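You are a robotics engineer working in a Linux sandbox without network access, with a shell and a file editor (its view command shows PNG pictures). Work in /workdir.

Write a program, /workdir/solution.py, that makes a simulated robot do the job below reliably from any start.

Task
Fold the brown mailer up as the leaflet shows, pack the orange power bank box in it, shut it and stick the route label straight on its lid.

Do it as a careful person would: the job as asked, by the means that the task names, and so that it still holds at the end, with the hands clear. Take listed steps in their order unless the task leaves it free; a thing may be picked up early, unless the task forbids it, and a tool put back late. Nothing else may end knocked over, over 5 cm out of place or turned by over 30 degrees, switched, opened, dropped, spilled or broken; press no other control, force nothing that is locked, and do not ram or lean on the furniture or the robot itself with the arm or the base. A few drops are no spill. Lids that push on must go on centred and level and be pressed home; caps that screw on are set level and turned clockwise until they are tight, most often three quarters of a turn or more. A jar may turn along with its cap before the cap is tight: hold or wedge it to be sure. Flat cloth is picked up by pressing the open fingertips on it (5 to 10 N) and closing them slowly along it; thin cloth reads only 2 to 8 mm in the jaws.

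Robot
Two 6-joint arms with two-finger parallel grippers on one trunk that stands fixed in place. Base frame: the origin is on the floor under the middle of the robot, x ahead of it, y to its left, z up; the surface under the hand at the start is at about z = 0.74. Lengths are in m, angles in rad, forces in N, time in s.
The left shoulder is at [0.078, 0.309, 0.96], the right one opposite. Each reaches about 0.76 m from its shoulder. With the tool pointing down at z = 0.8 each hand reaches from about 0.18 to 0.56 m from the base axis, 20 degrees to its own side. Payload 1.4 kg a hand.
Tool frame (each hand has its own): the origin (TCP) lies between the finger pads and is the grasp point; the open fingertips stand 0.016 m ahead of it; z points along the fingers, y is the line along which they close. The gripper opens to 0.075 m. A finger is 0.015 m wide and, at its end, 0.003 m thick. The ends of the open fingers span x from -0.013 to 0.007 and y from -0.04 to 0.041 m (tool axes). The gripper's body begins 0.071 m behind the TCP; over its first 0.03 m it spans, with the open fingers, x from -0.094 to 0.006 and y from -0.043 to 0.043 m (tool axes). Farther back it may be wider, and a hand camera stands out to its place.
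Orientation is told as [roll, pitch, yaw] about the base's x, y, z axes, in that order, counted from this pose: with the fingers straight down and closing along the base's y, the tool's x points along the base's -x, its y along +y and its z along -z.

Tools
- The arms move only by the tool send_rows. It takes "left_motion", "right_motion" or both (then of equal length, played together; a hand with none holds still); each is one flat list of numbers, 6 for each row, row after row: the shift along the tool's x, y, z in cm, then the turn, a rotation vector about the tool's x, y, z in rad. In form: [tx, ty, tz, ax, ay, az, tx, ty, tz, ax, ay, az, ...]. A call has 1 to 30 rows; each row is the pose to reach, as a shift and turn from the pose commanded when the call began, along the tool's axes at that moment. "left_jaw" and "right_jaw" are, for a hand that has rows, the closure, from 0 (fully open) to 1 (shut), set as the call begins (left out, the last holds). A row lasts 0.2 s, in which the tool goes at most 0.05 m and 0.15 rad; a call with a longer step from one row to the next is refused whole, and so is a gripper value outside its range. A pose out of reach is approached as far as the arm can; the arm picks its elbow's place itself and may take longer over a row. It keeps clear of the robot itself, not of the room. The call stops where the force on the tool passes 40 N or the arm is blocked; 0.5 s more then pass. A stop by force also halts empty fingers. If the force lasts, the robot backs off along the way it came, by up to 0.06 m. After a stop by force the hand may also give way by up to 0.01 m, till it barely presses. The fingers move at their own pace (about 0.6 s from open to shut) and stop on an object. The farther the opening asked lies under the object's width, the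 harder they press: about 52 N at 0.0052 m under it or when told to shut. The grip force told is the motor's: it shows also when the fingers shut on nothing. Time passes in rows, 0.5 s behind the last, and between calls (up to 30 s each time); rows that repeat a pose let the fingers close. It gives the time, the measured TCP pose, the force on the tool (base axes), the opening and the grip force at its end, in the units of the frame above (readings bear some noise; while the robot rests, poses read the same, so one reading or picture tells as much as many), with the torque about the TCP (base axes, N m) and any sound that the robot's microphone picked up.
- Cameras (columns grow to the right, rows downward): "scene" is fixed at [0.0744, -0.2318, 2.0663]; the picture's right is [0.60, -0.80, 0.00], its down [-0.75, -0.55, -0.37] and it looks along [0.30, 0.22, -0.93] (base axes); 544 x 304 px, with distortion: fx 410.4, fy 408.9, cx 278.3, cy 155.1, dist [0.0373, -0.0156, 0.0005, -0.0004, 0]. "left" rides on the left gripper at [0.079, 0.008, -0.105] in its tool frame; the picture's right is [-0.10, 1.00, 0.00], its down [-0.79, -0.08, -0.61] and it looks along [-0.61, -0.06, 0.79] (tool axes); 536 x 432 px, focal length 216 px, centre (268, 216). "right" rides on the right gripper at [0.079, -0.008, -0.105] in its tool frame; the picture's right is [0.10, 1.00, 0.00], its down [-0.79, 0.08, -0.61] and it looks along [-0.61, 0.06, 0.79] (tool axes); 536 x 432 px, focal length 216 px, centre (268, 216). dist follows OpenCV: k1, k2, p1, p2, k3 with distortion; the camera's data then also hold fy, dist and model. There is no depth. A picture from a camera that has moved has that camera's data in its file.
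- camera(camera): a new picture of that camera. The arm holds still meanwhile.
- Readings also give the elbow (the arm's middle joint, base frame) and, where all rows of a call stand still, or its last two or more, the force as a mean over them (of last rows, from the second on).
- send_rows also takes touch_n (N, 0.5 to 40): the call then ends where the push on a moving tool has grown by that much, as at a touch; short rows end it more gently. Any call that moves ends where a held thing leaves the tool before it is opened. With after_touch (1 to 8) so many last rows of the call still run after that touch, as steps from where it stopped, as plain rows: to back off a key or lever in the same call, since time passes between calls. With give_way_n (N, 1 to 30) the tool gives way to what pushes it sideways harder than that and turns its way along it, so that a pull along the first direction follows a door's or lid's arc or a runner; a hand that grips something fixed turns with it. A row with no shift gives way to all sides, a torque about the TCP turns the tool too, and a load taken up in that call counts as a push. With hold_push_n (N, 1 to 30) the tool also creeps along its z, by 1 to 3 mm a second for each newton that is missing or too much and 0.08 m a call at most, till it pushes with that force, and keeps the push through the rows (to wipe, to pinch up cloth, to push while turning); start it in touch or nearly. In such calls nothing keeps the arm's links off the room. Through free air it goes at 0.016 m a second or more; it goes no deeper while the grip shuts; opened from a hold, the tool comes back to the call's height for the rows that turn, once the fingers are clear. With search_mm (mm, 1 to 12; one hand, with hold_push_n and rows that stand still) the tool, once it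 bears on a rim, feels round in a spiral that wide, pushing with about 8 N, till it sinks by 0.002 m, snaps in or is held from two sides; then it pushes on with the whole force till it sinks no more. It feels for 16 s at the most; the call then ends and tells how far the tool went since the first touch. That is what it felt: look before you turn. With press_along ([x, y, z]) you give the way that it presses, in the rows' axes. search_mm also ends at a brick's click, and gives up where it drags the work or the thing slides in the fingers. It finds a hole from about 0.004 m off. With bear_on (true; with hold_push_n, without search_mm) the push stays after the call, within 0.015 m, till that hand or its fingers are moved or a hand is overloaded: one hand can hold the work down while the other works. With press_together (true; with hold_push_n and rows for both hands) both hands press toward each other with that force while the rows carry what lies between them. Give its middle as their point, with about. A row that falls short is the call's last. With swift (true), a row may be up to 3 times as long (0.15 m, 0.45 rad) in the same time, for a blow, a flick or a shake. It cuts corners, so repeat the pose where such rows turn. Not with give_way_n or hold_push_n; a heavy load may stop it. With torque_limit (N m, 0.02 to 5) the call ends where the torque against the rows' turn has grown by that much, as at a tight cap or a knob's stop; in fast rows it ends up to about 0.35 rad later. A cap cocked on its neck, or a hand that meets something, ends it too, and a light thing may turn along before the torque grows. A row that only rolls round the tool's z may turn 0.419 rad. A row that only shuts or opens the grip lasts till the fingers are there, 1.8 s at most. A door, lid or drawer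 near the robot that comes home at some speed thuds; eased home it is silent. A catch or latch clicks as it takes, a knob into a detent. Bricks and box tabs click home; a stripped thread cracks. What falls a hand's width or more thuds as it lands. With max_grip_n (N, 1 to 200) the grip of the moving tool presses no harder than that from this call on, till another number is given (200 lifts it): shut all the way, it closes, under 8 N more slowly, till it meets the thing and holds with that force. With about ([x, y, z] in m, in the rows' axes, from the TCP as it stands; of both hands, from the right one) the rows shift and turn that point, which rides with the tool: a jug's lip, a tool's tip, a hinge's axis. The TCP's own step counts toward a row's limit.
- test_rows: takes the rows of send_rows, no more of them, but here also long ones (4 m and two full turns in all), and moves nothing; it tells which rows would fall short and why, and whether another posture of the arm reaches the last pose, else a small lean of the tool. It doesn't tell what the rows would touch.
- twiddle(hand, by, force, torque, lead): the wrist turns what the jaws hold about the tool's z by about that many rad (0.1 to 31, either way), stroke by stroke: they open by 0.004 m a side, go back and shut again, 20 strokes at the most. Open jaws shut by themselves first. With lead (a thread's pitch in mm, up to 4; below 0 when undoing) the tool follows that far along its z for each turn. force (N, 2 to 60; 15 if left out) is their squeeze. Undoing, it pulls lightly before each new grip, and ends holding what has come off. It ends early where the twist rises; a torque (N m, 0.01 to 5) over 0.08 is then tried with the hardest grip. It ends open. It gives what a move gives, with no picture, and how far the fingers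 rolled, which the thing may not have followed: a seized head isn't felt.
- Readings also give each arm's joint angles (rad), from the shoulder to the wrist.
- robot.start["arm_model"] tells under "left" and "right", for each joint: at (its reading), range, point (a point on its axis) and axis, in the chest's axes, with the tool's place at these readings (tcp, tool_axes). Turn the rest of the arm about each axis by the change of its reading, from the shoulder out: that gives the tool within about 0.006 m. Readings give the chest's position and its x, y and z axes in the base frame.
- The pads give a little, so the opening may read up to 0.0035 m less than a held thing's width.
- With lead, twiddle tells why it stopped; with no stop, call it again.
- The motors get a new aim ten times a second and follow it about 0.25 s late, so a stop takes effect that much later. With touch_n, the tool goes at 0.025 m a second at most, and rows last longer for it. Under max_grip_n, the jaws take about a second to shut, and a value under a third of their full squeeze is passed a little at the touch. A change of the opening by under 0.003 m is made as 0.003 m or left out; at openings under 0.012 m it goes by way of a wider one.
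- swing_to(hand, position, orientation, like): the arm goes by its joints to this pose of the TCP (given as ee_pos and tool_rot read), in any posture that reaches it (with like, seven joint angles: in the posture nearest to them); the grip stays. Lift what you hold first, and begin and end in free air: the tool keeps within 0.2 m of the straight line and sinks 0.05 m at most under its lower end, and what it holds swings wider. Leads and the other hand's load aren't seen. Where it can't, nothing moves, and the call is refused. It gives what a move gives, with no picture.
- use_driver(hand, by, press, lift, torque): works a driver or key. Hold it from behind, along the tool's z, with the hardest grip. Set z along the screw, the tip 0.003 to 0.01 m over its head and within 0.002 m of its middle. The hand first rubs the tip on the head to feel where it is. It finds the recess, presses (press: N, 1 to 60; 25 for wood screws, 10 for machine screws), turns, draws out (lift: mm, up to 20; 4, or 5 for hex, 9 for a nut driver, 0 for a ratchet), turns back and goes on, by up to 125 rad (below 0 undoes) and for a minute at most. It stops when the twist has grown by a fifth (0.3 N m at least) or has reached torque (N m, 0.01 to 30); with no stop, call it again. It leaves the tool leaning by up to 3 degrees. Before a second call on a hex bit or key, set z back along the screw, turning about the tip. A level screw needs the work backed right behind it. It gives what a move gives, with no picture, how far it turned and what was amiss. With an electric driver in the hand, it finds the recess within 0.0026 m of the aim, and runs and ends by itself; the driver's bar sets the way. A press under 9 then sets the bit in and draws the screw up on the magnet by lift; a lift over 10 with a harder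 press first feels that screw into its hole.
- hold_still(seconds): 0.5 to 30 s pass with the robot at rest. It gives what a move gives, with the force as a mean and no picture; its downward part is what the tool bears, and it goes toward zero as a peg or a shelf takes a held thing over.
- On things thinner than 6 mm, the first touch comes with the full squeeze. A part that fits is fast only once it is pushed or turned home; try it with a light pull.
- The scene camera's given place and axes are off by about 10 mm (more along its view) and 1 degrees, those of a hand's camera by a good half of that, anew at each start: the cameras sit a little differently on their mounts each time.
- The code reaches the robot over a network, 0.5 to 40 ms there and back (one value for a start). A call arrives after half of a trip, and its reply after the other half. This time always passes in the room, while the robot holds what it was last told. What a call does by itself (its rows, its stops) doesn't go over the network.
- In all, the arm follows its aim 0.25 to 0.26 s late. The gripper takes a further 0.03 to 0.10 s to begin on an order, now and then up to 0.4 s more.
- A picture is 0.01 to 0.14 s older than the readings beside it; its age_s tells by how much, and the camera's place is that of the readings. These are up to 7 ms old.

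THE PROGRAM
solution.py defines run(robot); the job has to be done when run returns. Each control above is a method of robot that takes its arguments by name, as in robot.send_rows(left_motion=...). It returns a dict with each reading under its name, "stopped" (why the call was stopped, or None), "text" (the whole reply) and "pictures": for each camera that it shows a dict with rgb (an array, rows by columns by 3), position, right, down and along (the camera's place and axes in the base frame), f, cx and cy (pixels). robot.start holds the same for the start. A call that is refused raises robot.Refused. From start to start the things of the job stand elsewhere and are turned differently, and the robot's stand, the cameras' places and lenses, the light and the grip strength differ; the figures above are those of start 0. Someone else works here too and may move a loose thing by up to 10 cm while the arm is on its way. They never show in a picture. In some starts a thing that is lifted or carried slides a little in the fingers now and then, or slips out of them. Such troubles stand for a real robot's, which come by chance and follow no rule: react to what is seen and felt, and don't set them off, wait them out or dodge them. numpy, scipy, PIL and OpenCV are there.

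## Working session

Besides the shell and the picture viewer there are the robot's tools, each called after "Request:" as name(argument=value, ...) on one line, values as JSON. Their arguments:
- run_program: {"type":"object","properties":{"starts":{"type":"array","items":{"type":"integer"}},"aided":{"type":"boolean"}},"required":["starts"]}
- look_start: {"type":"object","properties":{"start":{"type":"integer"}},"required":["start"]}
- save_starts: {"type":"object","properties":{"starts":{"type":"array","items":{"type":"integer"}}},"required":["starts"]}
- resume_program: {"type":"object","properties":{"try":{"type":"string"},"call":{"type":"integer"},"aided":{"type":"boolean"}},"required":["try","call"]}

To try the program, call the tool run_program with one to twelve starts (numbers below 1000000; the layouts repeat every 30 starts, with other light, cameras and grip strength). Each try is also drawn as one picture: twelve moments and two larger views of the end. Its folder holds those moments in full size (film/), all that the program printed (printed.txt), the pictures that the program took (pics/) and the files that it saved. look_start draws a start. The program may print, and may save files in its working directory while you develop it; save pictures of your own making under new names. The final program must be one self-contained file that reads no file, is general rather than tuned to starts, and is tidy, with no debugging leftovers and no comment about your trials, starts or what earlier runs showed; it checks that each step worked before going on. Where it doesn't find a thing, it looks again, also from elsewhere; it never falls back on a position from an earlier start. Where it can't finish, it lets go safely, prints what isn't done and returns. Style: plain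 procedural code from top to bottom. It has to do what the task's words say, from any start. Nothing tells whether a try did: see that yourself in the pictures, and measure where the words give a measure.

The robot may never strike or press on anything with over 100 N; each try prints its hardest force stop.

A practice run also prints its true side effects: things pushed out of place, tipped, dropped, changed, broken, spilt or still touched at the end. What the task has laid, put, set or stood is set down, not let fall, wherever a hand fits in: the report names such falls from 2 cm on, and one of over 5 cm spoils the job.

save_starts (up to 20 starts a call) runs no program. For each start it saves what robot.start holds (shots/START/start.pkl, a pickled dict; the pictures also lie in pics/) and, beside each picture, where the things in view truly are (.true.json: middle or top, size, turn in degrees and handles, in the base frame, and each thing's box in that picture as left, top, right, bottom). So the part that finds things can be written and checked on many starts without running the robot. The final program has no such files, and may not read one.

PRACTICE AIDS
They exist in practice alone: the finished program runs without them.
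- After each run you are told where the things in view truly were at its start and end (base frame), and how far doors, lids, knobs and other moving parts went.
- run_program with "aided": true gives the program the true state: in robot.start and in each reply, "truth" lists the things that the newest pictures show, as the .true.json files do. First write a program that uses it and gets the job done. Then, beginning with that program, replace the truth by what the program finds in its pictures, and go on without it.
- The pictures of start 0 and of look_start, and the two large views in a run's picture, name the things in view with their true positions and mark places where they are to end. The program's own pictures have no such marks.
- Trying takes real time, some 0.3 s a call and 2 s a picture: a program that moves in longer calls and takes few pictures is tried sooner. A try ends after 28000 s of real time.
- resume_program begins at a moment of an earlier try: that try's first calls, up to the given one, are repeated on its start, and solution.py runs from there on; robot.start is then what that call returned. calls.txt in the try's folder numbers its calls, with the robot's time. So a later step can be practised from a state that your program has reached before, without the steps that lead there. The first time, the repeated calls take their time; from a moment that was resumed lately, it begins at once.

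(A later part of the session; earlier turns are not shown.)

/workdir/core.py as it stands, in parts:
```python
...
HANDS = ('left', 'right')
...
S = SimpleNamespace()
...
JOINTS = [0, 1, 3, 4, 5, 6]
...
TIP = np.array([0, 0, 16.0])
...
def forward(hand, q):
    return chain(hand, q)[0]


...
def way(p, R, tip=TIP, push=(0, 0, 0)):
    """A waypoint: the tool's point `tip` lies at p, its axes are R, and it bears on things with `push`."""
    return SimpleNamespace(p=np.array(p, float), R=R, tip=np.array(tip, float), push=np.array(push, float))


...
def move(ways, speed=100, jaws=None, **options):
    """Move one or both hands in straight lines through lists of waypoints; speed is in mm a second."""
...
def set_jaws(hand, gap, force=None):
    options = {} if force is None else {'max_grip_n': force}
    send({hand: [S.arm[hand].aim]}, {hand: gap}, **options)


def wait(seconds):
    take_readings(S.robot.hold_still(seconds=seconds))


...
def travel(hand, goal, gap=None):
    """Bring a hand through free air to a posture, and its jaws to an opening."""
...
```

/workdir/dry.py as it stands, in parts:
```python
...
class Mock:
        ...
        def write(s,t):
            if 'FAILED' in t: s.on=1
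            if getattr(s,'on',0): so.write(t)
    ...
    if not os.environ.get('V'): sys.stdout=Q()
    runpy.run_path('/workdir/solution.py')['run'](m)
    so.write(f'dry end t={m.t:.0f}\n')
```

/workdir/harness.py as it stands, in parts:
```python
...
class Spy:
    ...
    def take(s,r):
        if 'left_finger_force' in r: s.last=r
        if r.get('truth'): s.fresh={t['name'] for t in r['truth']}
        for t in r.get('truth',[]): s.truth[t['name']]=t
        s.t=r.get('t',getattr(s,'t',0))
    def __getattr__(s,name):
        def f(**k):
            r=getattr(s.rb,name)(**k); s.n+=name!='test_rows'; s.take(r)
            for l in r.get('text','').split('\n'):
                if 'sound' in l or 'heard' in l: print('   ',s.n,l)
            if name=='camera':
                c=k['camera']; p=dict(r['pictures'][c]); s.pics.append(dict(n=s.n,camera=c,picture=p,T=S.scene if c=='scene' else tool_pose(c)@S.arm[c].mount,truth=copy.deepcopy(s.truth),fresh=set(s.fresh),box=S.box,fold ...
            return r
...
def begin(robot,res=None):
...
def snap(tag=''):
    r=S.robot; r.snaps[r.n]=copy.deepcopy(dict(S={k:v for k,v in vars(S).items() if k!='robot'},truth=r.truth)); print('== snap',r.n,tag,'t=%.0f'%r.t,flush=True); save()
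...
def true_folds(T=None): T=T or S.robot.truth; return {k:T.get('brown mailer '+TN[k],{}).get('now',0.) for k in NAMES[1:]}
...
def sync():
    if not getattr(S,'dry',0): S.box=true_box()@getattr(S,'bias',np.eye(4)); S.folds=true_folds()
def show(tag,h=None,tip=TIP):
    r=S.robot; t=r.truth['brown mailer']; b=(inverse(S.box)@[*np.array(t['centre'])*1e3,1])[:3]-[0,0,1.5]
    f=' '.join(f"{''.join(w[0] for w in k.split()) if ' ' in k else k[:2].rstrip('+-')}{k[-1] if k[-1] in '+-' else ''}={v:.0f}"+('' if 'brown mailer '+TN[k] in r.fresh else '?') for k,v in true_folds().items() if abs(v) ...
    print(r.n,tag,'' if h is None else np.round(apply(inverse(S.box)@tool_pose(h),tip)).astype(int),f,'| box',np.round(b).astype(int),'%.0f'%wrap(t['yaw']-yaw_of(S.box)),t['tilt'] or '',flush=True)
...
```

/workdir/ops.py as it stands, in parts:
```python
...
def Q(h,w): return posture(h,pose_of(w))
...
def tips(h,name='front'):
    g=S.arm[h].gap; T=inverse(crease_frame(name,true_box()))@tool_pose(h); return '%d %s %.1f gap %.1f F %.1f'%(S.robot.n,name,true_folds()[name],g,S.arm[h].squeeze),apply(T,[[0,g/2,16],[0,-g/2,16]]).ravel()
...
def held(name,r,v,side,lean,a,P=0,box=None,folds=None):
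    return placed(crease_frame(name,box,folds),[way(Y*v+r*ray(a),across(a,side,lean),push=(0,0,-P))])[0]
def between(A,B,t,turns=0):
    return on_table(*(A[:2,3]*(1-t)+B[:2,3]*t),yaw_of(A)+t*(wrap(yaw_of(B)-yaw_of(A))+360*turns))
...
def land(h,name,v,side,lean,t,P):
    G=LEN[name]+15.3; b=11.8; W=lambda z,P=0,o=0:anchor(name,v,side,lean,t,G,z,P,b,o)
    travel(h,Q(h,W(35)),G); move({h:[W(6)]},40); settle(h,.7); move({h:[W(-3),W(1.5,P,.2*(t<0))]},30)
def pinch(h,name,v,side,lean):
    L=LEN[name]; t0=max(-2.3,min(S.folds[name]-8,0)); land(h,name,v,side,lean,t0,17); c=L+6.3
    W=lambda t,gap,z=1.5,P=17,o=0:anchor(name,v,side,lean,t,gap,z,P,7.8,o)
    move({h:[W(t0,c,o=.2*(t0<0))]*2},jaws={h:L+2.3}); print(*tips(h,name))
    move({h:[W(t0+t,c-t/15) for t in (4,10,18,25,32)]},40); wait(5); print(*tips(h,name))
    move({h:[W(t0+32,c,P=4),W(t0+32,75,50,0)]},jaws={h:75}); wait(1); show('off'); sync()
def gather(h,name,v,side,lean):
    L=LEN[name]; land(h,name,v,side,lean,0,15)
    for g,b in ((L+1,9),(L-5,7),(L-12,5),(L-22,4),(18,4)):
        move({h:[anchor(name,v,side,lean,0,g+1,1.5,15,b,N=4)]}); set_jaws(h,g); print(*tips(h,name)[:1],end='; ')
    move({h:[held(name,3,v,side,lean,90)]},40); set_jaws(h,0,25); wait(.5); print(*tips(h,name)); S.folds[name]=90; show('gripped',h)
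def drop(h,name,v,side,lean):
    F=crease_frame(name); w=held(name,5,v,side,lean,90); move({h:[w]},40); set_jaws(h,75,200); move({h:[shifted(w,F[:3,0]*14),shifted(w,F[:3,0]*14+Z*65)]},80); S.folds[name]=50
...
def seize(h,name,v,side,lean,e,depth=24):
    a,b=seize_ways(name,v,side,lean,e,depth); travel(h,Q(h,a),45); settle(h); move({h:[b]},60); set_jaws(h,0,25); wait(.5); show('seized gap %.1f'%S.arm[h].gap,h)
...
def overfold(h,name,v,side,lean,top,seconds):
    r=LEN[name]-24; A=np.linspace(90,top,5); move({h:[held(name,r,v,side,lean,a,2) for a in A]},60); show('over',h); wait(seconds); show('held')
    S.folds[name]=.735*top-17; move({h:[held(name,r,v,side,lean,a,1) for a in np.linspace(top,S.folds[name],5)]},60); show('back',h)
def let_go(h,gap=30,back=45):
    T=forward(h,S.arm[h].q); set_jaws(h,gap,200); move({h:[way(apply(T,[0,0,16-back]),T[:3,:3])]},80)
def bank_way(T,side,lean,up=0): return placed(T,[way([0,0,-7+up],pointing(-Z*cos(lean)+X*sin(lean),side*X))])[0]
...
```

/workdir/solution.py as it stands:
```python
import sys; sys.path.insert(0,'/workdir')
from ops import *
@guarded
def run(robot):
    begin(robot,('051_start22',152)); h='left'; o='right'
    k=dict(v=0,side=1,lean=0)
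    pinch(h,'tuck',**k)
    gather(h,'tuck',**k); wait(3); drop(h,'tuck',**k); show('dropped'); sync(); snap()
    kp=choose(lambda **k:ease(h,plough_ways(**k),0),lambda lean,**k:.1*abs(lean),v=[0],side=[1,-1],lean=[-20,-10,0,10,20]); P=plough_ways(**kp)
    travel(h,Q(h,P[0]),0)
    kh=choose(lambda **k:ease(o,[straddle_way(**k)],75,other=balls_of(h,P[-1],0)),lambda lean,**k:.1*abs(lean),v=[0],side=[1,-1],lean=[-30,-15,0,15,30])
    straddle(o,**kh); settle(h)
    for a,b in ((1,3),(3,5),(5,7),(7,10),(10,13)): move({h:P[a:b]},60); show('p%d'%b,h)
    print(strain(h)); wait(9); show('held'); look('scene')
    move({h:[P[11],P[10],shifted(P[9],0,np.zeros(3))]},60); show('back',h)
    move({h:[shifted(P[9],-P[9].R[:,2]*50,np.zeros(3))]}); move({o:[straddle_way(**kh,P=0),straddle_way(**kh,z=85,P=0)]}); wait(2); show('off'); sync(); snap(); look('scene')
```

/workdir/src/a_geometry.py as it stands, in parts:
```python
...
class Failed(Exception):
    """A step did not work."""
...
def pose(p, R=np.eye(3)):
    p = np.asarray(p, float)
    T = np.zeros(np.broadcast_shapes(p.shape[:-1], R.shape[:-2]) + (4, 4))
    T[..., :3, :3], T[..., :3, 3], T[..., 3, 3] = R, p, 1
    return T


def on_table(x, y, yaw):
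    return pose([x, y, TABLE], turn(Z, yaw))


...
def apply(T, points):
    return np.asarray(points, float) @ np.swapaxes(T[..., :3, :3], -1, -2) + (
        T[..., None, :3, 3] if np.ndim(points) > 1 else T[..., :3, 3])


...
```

Request:
resume_program(try="051_start22", call=152, aided=true)

```text
start 22: the program ran to its end; ended at 282 s after 0 calls; force stops 0; side effects: orange power bank box was let fall 3 cm into its place; picture: runs/052_start22/film.png
truly, at the start (base frame, m): brown mailer middle [0.358, -0.009, 0.741], turned -56.0 degrees; orange power bank box middle [0.404, 0.321, 0.755], turned 10.0 degrees; brown mailer inside top [0.361, -0.006, 0.743], turned -56.0 degrees; route label middle [0.483, -0.341, 0.815], turned -88.0 degrees; brown mailer left wall top middle [0.274, 0.117, 0.741], turned to -0.0 degrees (shut 90.0, open 0.0); brown mailer left outer wall middle [0.293, 0.09, 0.741], turned to -0.0 degrees (shut 90.0, open 0.0); brown mailer left back ear middle [0.365, 0.125, 0.741], turned to 0.0 degrees (shut 90.0, open 0.0); brown mailer left inner wall middle [0.257, 0.144, 0.741], turned to -0.0 degrees (shut 90.0, open 0.0); brown mailer left front ear middle [0.232, 0.037, 0.741], turned to -0.0 degrees (shut 90.0, open 0.0); brown mailer left lid wing middle [0.437, 0.162, 0.741], turned to 0.0 degrees (shut 90.0, open 0.0); brown mailer back wall middle [0.426, 0.036, 0.741], turned to -0.0 degrees (shut 90.0, open 0.0); brown mailer front wall middle [0.291, -0.053, 0.741], turned to 0.0 degrees (shut 90.0, open 0.0); brown mailer lid middle [0.492, 0.08, 0.741], turned to -0.0 degrees (shut 90.0, open 0.0); brown mailer tuck flap middle [0.555, 0.122, 0.741], turned to -0.0 degrees (shut 90.0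, open 0.0); brown mailer right back ear middle [0.484, -0.054, 0.741], turned to 0.0 degrees (shut 90.0, open 0.0); brown mailer right outer wall middle [0.423, -0.107, 0.741], turned to -0.0 degrees (shut 90.0, open 0.0)
truly, at the end (base frame, m): brown mailer middle [0.38, 0.046, 0.742], turned 0.0 degrees; orange power bank box middle [0.419, 0.335, 0.755], turned 1.0 degrees; brown mailer inside top [0.38, 0.05, 0.743], turned 0.0 degrees; route label middle [0.483, -0.341, 0.815], turned -88.0 degrees; brown mailer tuck flap middle [0.382, 0.282, 0.742], turned to 0.9 degrees (shut 90.0, open 0.0); brown mailer lid middle [0.381, 0.206, 0.742], turned to 0.0 degrees (shut 90.0, open 0.0); brown mailer right lid wing middle [0.48, 0.206, 0.742], turned to 0.0 degrees (shut 90.0, open 0.0); brown mailer left lid wing middle [0.283, 0.207, 0.742], turned to 0.1 degrees (shut 90.0, open 0.0); brown mailer back wall middle [0.381, 0.127, 0.742], turned to -0.0 degrees (shut 90.0, open 0.0); brown mailer right back ear middle [0.488, 0.125, 0.742], turned to 0.0 degrees (shut 90.0, open 0.0); brown mailer left back ear middle [0.273, 0.126, 0.742], turned to 0.1 degrees (shut 90.0, open 0.0); brown mailer right outer wall middle [0.498, 0.045, 0.742], turned to 0.0 degrees (shut 90.0, open 0.0); brown mailer left outer wall middle [0.262, 0.047, 0.742], turned to 0.0 degrees (shut 90.0, open 0.0); brown mailer right wall top middle [0.531, 0.045, 0.742], turned to -0.0 degrees (shut 90.0, open 0.0); brown mailer left wall top middle [0.229, 0.047, 0.742], turned to -0.0 degrees (shut 90.0, open 0.0); brown mailer right inner wall middle [0.563, 0.045, 0.742], turned to -0.0 degrees (shut 90.0, open 0.0)
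truly, parts that move: brown mailer left wall top turns from 90 (shut) to 0 (open) degrees: -0 at the start, -0 to -0 on the way, -0 at the end; brown mailer left outer wall turns from 90 (shut) to 0 (open) degrees: -0 at the start, -0 to 0.3 on the way, 0 at the end; brown mailer left back ear turns from 90 (shut) to 0 (open) degrees: 0 at the start, 0 to 0.1 on the way, 0.1 at the end; brown mailer left inner wall turns from 90 (shut) to 0 (open) degrees: -0 at the start, -0 to -0 on the way, -0 at the end; brown mailer left front ear turns from 90 (shut) to 0 (open) degrees: -0 at the start, -0 to -0 on the way, 0 at the end; brown mailer left lid wing turns from 90 (shut) to 0 (open) degrees: 0 at the start, 0 to 0.1 on the way, 0.1 at the end; brown mailer back wall turns from 90 (shut) to 0 (open) degrees: -0 at the start, -0 to 8.7 on the way, -0 at the end; brown mailer front wall turns from 90 (shut) to 0 (open) degrees: 0 at the start, 0 to 72.8 on the way, 40.2 at the end
REPLAY DIFFERS [144.5  27.   16.3]
FAILED [('run', 5), ('begin', 33)] diverged
```

```bash
cd /workdir
python - <<'EOF'
s=open('solution.py').read()
s=s.replace("""begin(robot,('051_start22',152)); h='left'; o='right'
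    k=dict(v=0,side=1,lean=0)
    pinch(h,'tuck',**k)
""","""begin(robot,('045_start22',82)); h='left'; o='right'; G=on_table(400,50,0); r=35.7
    T=S.bank[0]; S.bank=None; goal=on_table(370,600,10)@pose(15*Z); travel(h,Q(h,bank_way(T,-1,0,55)),75); move({h:[bank_way(T,-1,0),bank_way(goal,-1,0),bank_way(goal,-1,0,60)]},90); S.bank=(goal,np.array([55,25,15.]))
    k=dict(v=-28,side=-1,lean=0)
    gather(h,'front',**k)
    move({h:[held('front',3,**k,a=90,box=pose(4*Z)@between(S.box,G,t)) for t in np.linspace(0,1,5)]},80); S.box=G; show('carried',h)
    drop(h,'front',**k); show('dropped'); sync(); k['lean']=30
    seize(h,'front',**k,e=68); overfold(h,'front',**k,top=144,seconds=9); let_go(h); show('off'); sync(); snap()
    k=dict(v=0,side=1,lean=0)
    for i in range(5):
        if S.folds['tuck']<20.5: pinch(h,'tuck',**k)
    snap()
""")
open('solution.py','w').write(s)
s=open('ops.py').read().replace("jaws={h:L+2.3}); print(*tips(h,name))","jaws={h:L+2.3}); print(*tips(h,name)[:1],end='; ')").replace("40); wait(5); print(*tips(h,name))","40); wait(5); print(*tips(h,name)[:1],end='; ')").replace("set_jaws(h,g); print(*tips(h,name)[:1],end='; ')","set_jaws(h,g); print('%.0f/%.0fN'%(true_folds()[name],S.arm[h].squeeze),end=' ')")
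open('ops.py','w').write(s)
EOF
V=1 python dry.py 22 045_start22 82 | grep -E "chose|!!|FAIL|dry"
```

```text
   chose {'side': 1, 'lean': 0} 21
   chose {'side': -1, 'lean': 30} 14
dry end t=203
```

Request:
resume_program(try="045_start22", call=82, aided=true)

```text
start 22: the program ran to its end; ended at 183 s after 10 calls; force stops 1, the hardest at 40 N; side effects: post box is still touched; picture: runs/053_start22/film.png
truly, at the start (base frame, m): brown mailer middle [0.358, -0.009, 0.741], turned -56.0 degrees; orange power bank box middle [0.404, 0.321, 0.755], turned 10.0 degrees; brown mailer inside top [0.361, -0.006, 0.743], turned -56.0 degrees; route label middle [0.483, -0.341, 0.815], turned -88.0 degrees; brown mailer left wall top middle [0.274, 0.117, 0.741], turned to -0.0 degrees (shut 90.0, open 0.0); brown mailer left outer wall middle [0.293, 0.09, 0.741], turned to -0.0 degrees (shut 90.0, open 0.0); brown mailer left back ear middle [0.365, 0.125, 0.741], turned to 0.0 degrees (shut 90.0, open 0.0); brown mailer left inner wall middle [0.257, 0.144, 0.741], turned to -0.0 degrees (shut 90.0, open 0.0); brown mailer left front ear middle [0.232, 0.037, 0.741], turned to -0.0 degrees (shut 90.0, open 0.0); brown mailer left lid wing middle [0.437, 0.162, 0.741], turned to 0.0 degrees (shut 90.0, open 0.0); brown mailer back wall middle [0.426, 0.036, 0.741], turned to -0.0 degrees (shut 90.0, open 0.0); brown mailer front wall middle [0.291, -0.053, 0.741], turned to 0.0 degrees (shut 90.0, open 0.0); brown mailer lid middle [0.492, 0.08, 0.741], turned to -0.0 degrees (shut 90.0, open 0.0); brown mailer tuck flap middle [0.555, 0.122, 0.741], turned to -0.0 degrees (shut 90.0, open 0.0); brown mailer right back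 ear middle [0.484, -0.054, 0.741], turned to 0.0 degrees (shut 90.0, open 0.0); brown mailer right outer wall middle [0.423, -0.107, 0.741], turned to -0.0 degrees (shut 90.0, open 0.0)
truly, at the end (base frame, m): brown mailer middle [0.361, -0.007, 0.742], turned -56.0 degrees; orange power bank box middle [0.368, 0.583, 0.755], turned 16.0 degrees; brown mailer inside top [0.364, -0.005, 0.743], turned -56.0 degrees; route label middle [0.483, -0.341, 0.815], turned -88.0 degrees; brown mailer front wall middle [0.295, -0.051, 0.752], turned to 21.4 degrees (shut 90.0, open 0.0); brown mailer left front ear middle [0.236, 0.039, 0.752], turned to 0.0 degrees (shut 90.0, open 0.0); brown mailer left outer wall middle [0.295, 0.091, 0.742], turned to 0.2 degrees (shut 90.0, open 0.0); brown mailer right front ear middle [0.356, -0.14, 0.752], turned to 0.0 degrees (shut 90.0, open 0.0); brown mailer back wall middle [0.428, 0.038, 0.742], turned to -0.0 degrees (shut 90.0, open 0.0); brown mailer right outer wall middle [0.426, -0.105, 0.742], turned to 0.1 degrees (shut 90.0, open 0.0); brown mailer left inner wall middle [0.259, 0.145, 0.742], turned to -0.0 degrees (shut 90.0, open 0.0); brown mailer left back ear middle [0.367, 0.126, 0.742], turned to 0.0 degrees (shut 90.0, open 0.0); brown mailer right wall top middle [0.444, -0.133, 0.742], turned to 0.0 degrees (shut 90.0, open 0.0); brown mailer right back ear middle [0.486, -0.052, 0.742], turned to 0.0 degrees (shut 90.0, open 0.0); brown mailer right inner wall middle [0.462, -0.159, 0.742], turned to 0.0 degrees (shut 90.0, open 0.0); brown mailer lid middle [0.494, 0.082, 0.742], turned to -0.0 degrees (shut 90.0, open 0.0)
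truly, parts that move: brown mailer left wall top turns from 90 (shut) to 0 (open) degrees: -0 at the start, -0 to -0 on the way, -0 at the end; brown mailer left outer wall turns from 90 (shut) to 0 (open) degrees: -0 at the start, -0 to 0.3 on the way, 0.2 at the end; brown mailer left back ear turns from 90 (shut) to 0 (open) degrees: 0 at the start, 0 to 0 on the way, 0 at the end; brown mailer left inner wall turns from 90 (shut) to 0 (open) degrees: -0 at the start, -0 to -0 on the way, -0 at the end; brown mailer left front ear turns from 90 (shut) to 0 (open) degrees: -0 at the start, -0 to -0 on the way, 0 at the end; brown mailer left lid wing turns from 90 (shut) to 0 (open) degrees: 0 at the start, 0 to 0 on the way, 0 at the end; brown mailer back wall turns from 90 (shut) to 0 (open) degrees: -0 at the start, -0 to -0 on the way, -0 at the end; brown mailer front wall turns from 90 (shut) to 0 (open) degrees: 0 at the start, 0 to 21.4 on the way, 21.4 at the end
FAILED [('run', 8), ('gather', 47), ('set_jaws', 413)] stopped in row 1 (left hand): the force on the tool passed its limit at 40 N (the readings are from after the stop); the commanded pose is now the measured one
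```

```bash
cd /workdir; python - <<'EOF'
s=open('harness.py').read()
s=s.replace("s.n+=name!='test_rows'; s.take(r)\n","""s.n+=name!='test_rows'; s.take(r)
            if 'left_contact_force' in r and hasattr(S,'arm') and not getattr(S,'dry',0): open('log.txt','a').write('%d %s '%(s.n,name)+' | '.join('%s F%s push%s lag%s'%(h[0],np.round(r[h+'_contact_force']).astype(int),np.round(S.arm[h].push).astype(int),((S.arm[h].aim+S.arm[h].lead-np.array(r[h+'_joint angles'])[JOINTS])*1e3).astype(int)) for h in HANDS if h+'_motion' in k or name!='send_rows')+'\\n')
""")
open('harness.py','w').write(s)
s=open('ops.py').read()
s=s.replace("land(h,name,v,side,lean,0,15)","land(h,name,v,side,lean,0,12)").replace("g+1,1.5,15,b,N=4","g+1,1.5,12,b,N=3")
s+='''def back_off(h):
    T=forward(h,S.arm[h].q); move({h:[way(apply(T,TIP)-25*T[:3,2]+45*Z,T[:3,:3])]},80,{h:min(75,S.arm[h].gap+25)},max_grip_n=200)
def retry(h,f,*a,**k):
    for i in range(3):
        try: return f(h,*a,**k)
        except Failed as e: print('RETRY',S.robot.n,f.__name__,str(e)[:80]); back_off(h); wait(1); sync()
    raise Failed('gave up')
'''
open('ops.py','w').write(s)
s=open('solution.py').read().replace("gather(h,","retry(h,gather,").replace("pinch(h,","retry(h,pinch,")
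open('solution.py','w').write(s)
EOF
V=1 python dry.py 22 045_start22 82 | grep -E "!!|FAIL|dry"
```

```text
dry end t=202
```

Request:
resume_program(try="045_start22", call=82, aided=true)

```text
start 22: the program ran to its end; ended at 366 s after 117 calls; force stops 1, the hardest at 40 N; side effects: post box is still touched; post box front is still touched; post box flap is still touched; picture: runs/054_start22/film.png
truly, at the start (base frame, m): brown mailer middle [0.358, -0.009, 0.741], turned -56.0 degrees; orange power bank box middle [0.404, 0.321, 0.755], turned 10.0 degrees; brown mailer inside top [0.361, -0.006, 0.743], turned -56.0 degrees; route label middle [0.483, -0.341, 0.815], turned -88.0 degrees; brown mailer left wall top middle [0.274, 0.117, 0.741], turned to -0.0 degrees (shut 90.0, open 0.0); brown mailer left outer wall middle [0.293, 0.09, 0.741], turned to -0.0 degrees (shut 90.0, open 0.0); brown mailer left back ear middle [0.365, 0.125, 0.741], turned to 0.0 degrees (shut 90.0, open 0.0); brown mailer left inner wall middle [0.257, 0.144, 0.741], turned to -0.0 degrees (shut 90.0, open 0.0); brown mailer left front ear middle [0.232, 0.037, 0.741], turned to -0.0 degrees (shut 90.0, open 0.0); brown mailer left lid wing middle [0.437, 0.162, 0.741], turned to 0.0 degrees (shut 90.0, open 0.0); brown mailer back wall middle [0.426, 0.036, 0.741], turned to -0.0 degrees (shut 90.0, open 0.0); brown mailer front wall middle [0.291, -0.053, 0.741], turned to 0.0 degrees (shut 90.0, open 0.0); brown mailer lid middle [0.492, 0.08, 0.741], turned to -0.0 degrees (shut 90.0, open 0.0); brown mailer tuck flap middle [0.555, 0.122, 0.741], turned to -0.0 degrees (shut 90.0, open 0.0); brown mailer right back ear middle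 [0.484, -0.054, 0.741], turned to 0.0 degrees (shut 90.0, open 0.0); brown mailer right outer wall middle [0.423, -0.107, 0.741], turned to -0.0 degrees (shut 90.0, open 0.0)
truly, at the end (base frame, m): brown mailer middle [0.396, -0.002, 0.741], turned -13.0 degrees; orange power bank box middle [0.369, 0.584, 0.755], turned 16.0 degrees; brown mailer inside top [0.397, 0.002, 0.743], turned -13.0 degrees; route label middle [0.483, -0.341, 0.815], turned -88.0 degrees; brown mailer tuck flap middle [0.446, 0.213, 0.778], turned to 58.7 degrees (shut 90.0, open 0.0); brown mailer front wall middle [0.384, -0.054, 0.771], turned to 86.0 degrees (shut 90.0, open 0.0); brown mailer lid middle [0.432, 0.154, 0.749], turned to 4.5 degrees (shut 90.0, open 0.0); brown mailer left front ear middle [0.279, -0.03, 0.769], turned to -1.2 degrees (shut 90.0, open 0.0); brown mailer left lid wing middle [0.336, 0.177, 0.749], turned to 0.6 degrees (shut 90.0, open 0.0); brown mailer back wall middle [0.414, 0.077, 0.742], turned to 1.7 degrees (shut 90.0, open 0.0); brown mailer right front ear middle [0.489, -0.078, 0.769], turned to -1.2 degrees (shut 90.0, open 0.0); brown mailer left outer wall middle [0.281, 0.025, 0.742], turned to 0.1 degrees (shut 90.0, open 0.0); brown mailer right lid wing middle [0.528, 0.132, 0.749], turned to 0.1 degrees (shut 90.0, open 0.0); brown mailer right outer wall middle [0.511, -0.028, 0.742], turned to 0.3 degrees (shut 90.0, open 0.0); brown mailer left back ear middle [0.309, 0.1, 0.743], turned to 0.5 degrees (shut 90.0, open 0.0); brown mailer right back ear middle [0.519, 0.052, 0.742], turned to 0.1 degrees (shut 90.0, open 0.0)
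truly, parts that move: brown mailer left wall top turns from 90 (shut) to 0 (open) degrees: -0 at the start, -0 to -0 on the way, -0 at the end; brown mailer left outer wall turns from 90 (shut) to 0 (open) degrees: -0 at the start, -0 to 0.4 on the way, 0.1 at the end; brown mailer left back ear turns from 90 (shut) to 0 (open) degrees: 0 at the start, 0 to 0.5 on the way, 0.5 at the end; brown mailer left inner wall turns from 90 (shut) to 0 (open) degrees: -0 at the start, -0 to -0 on the way, -0 at the end; brown mailer left front ear turns from 90 (shut) to 0 (open) degrees: -0 at the start, -12.2 to -0 on the way, -1.2 at the end; brown mailer left lid wing turns from 90 (shut) to 0 (open) degrees: 0 at the start, 0 to 0.6 on the way, 0.6 at the end; brown mailer back wall turns from 90 (shut) to 0 (open) degrees: -0 at the start, -0.1 to 3.1 on the way, 1.7 at the end; brown mailer front wall turns from 90 (shut) to 0 (open) degrees: 0 at the start, 0 to 142.3 on the way, 86 at the end
25/3N 29/3N 34/3N 49/2N 71/1N 103 front 87.2 gap 2.3 F 25.8 [ -1.8 -30.1   3.6   0.5 -30.    3.6]
103 gripped [-28 -52   5] fr=87 | box [ 2 -1  2] 0 1
104 carried [-30 -50  10] fr=85 ba=3 | box [2 1 4] -1 4
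107 dropped  fr=48 | box [ 1 15  0] -1 
114 seized gap 2.9 [-27 -63  31] fr=62 | box [2 4 0] 0 
115 over [-29 -20  24] fr=140 fe+=-4 fe-=-4 | box [1 6 0] 0 
116 held  fr=142 fe+=-12 fe-=-12 | box [1 6 0] 0 
117 back [-28 -54  35] fr=89 | box [ 3 -2  0] 0 
119 off  fr=84 | box [2 0 0] 0 
== snap 119  t=230
126 tuck 0.4 gap 59.2 F 12.6; 128 tuck 11.2 gap 56.0 F 0.0; 130 off  fr=84 tu=11 | box [0 1 0] 0 
137 tuck 11.8 gap 59.8 F 14.3; 139 tuck 42.1 gap 56.7 F 0.0; 141 off  fr=84 tu=20 | box [ 1 -1  0] 0 
148 tuck 20.6 gap 58.1 F 10.7; 150 tuck 20.2 gap 55.1 F 0.0; 152 off  fr=84 tu=20 | box [0 1 0] 0 
159 tuck 20.8 gap 58.3 F 11.9; 161 tuck 54.4 gap 55.8 F 0.1; 163 off  fr=84 tu=28 | box [0 0 0] 0 
== snap 163  t=312
33/4N 38/4N 43/2N 51/2N 68/1N 182 tuck 88.3 gap 2.3 F 25.9 [ 0.8  1.1  2.5 -1.5  1.1  2.5]
182 gripped [ -1 210   4] fr=84 tu=88 | box [0 0 0] 0 
186 dropped  fr=84 tu=50 | box [ 0 -9  0] 0 
== snap 186  t=344
   chose {'side': 1, 'lean': 0} 21
   chose {'side': -1, 'lean': 30} 13
193 hold [  0 -60  12] fr=84 tu=50 | box [0 0 0] 0 
197 p3 [ -8 216   1] fr=84 tu=50 | box [0 0 0] 0 
198 p5 [  3 199   0] fr=84 li=2 tu=57 | box [ 0 -8  0] -2 
FAILED [('run', 21), ('move', 408), ('send', 377)] stopped in row 7 (right hand): the force on the tool passed its limit at 40 N (the readings are from after the stop); the commanded pose is now the measured one
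```

```bash
cd /workdir; ls; wc -l src/*.py ops.py harness.py solution.py dry.py
```

```text
__pycache__
an1.py
an10.py
an11.py
an12.py
an2.py
an3.py
an4.py
an5.py
an6.py
an7.py
an8.py
an9.py
build.py
core.py
dev0.py
dev1.py
dev2.py
dry.py
half.npy
harness.py
kin.py
ops.py
pics
runs
sheet.py
shots
solution.py
src
start0
t1.py
t2.py
t3.py
t4.py
t5.py
t6.py
t7.py
tmp
  166 src/a_geometry.py
  142 src/b_arm.py
  203 src/c_motion.py
  203 src/d_vision.py
  134 src/e_calibrate.py
   84 ops.py
   60 harness.py
   24 solution.py
   47 dry.py
 1063 total
```

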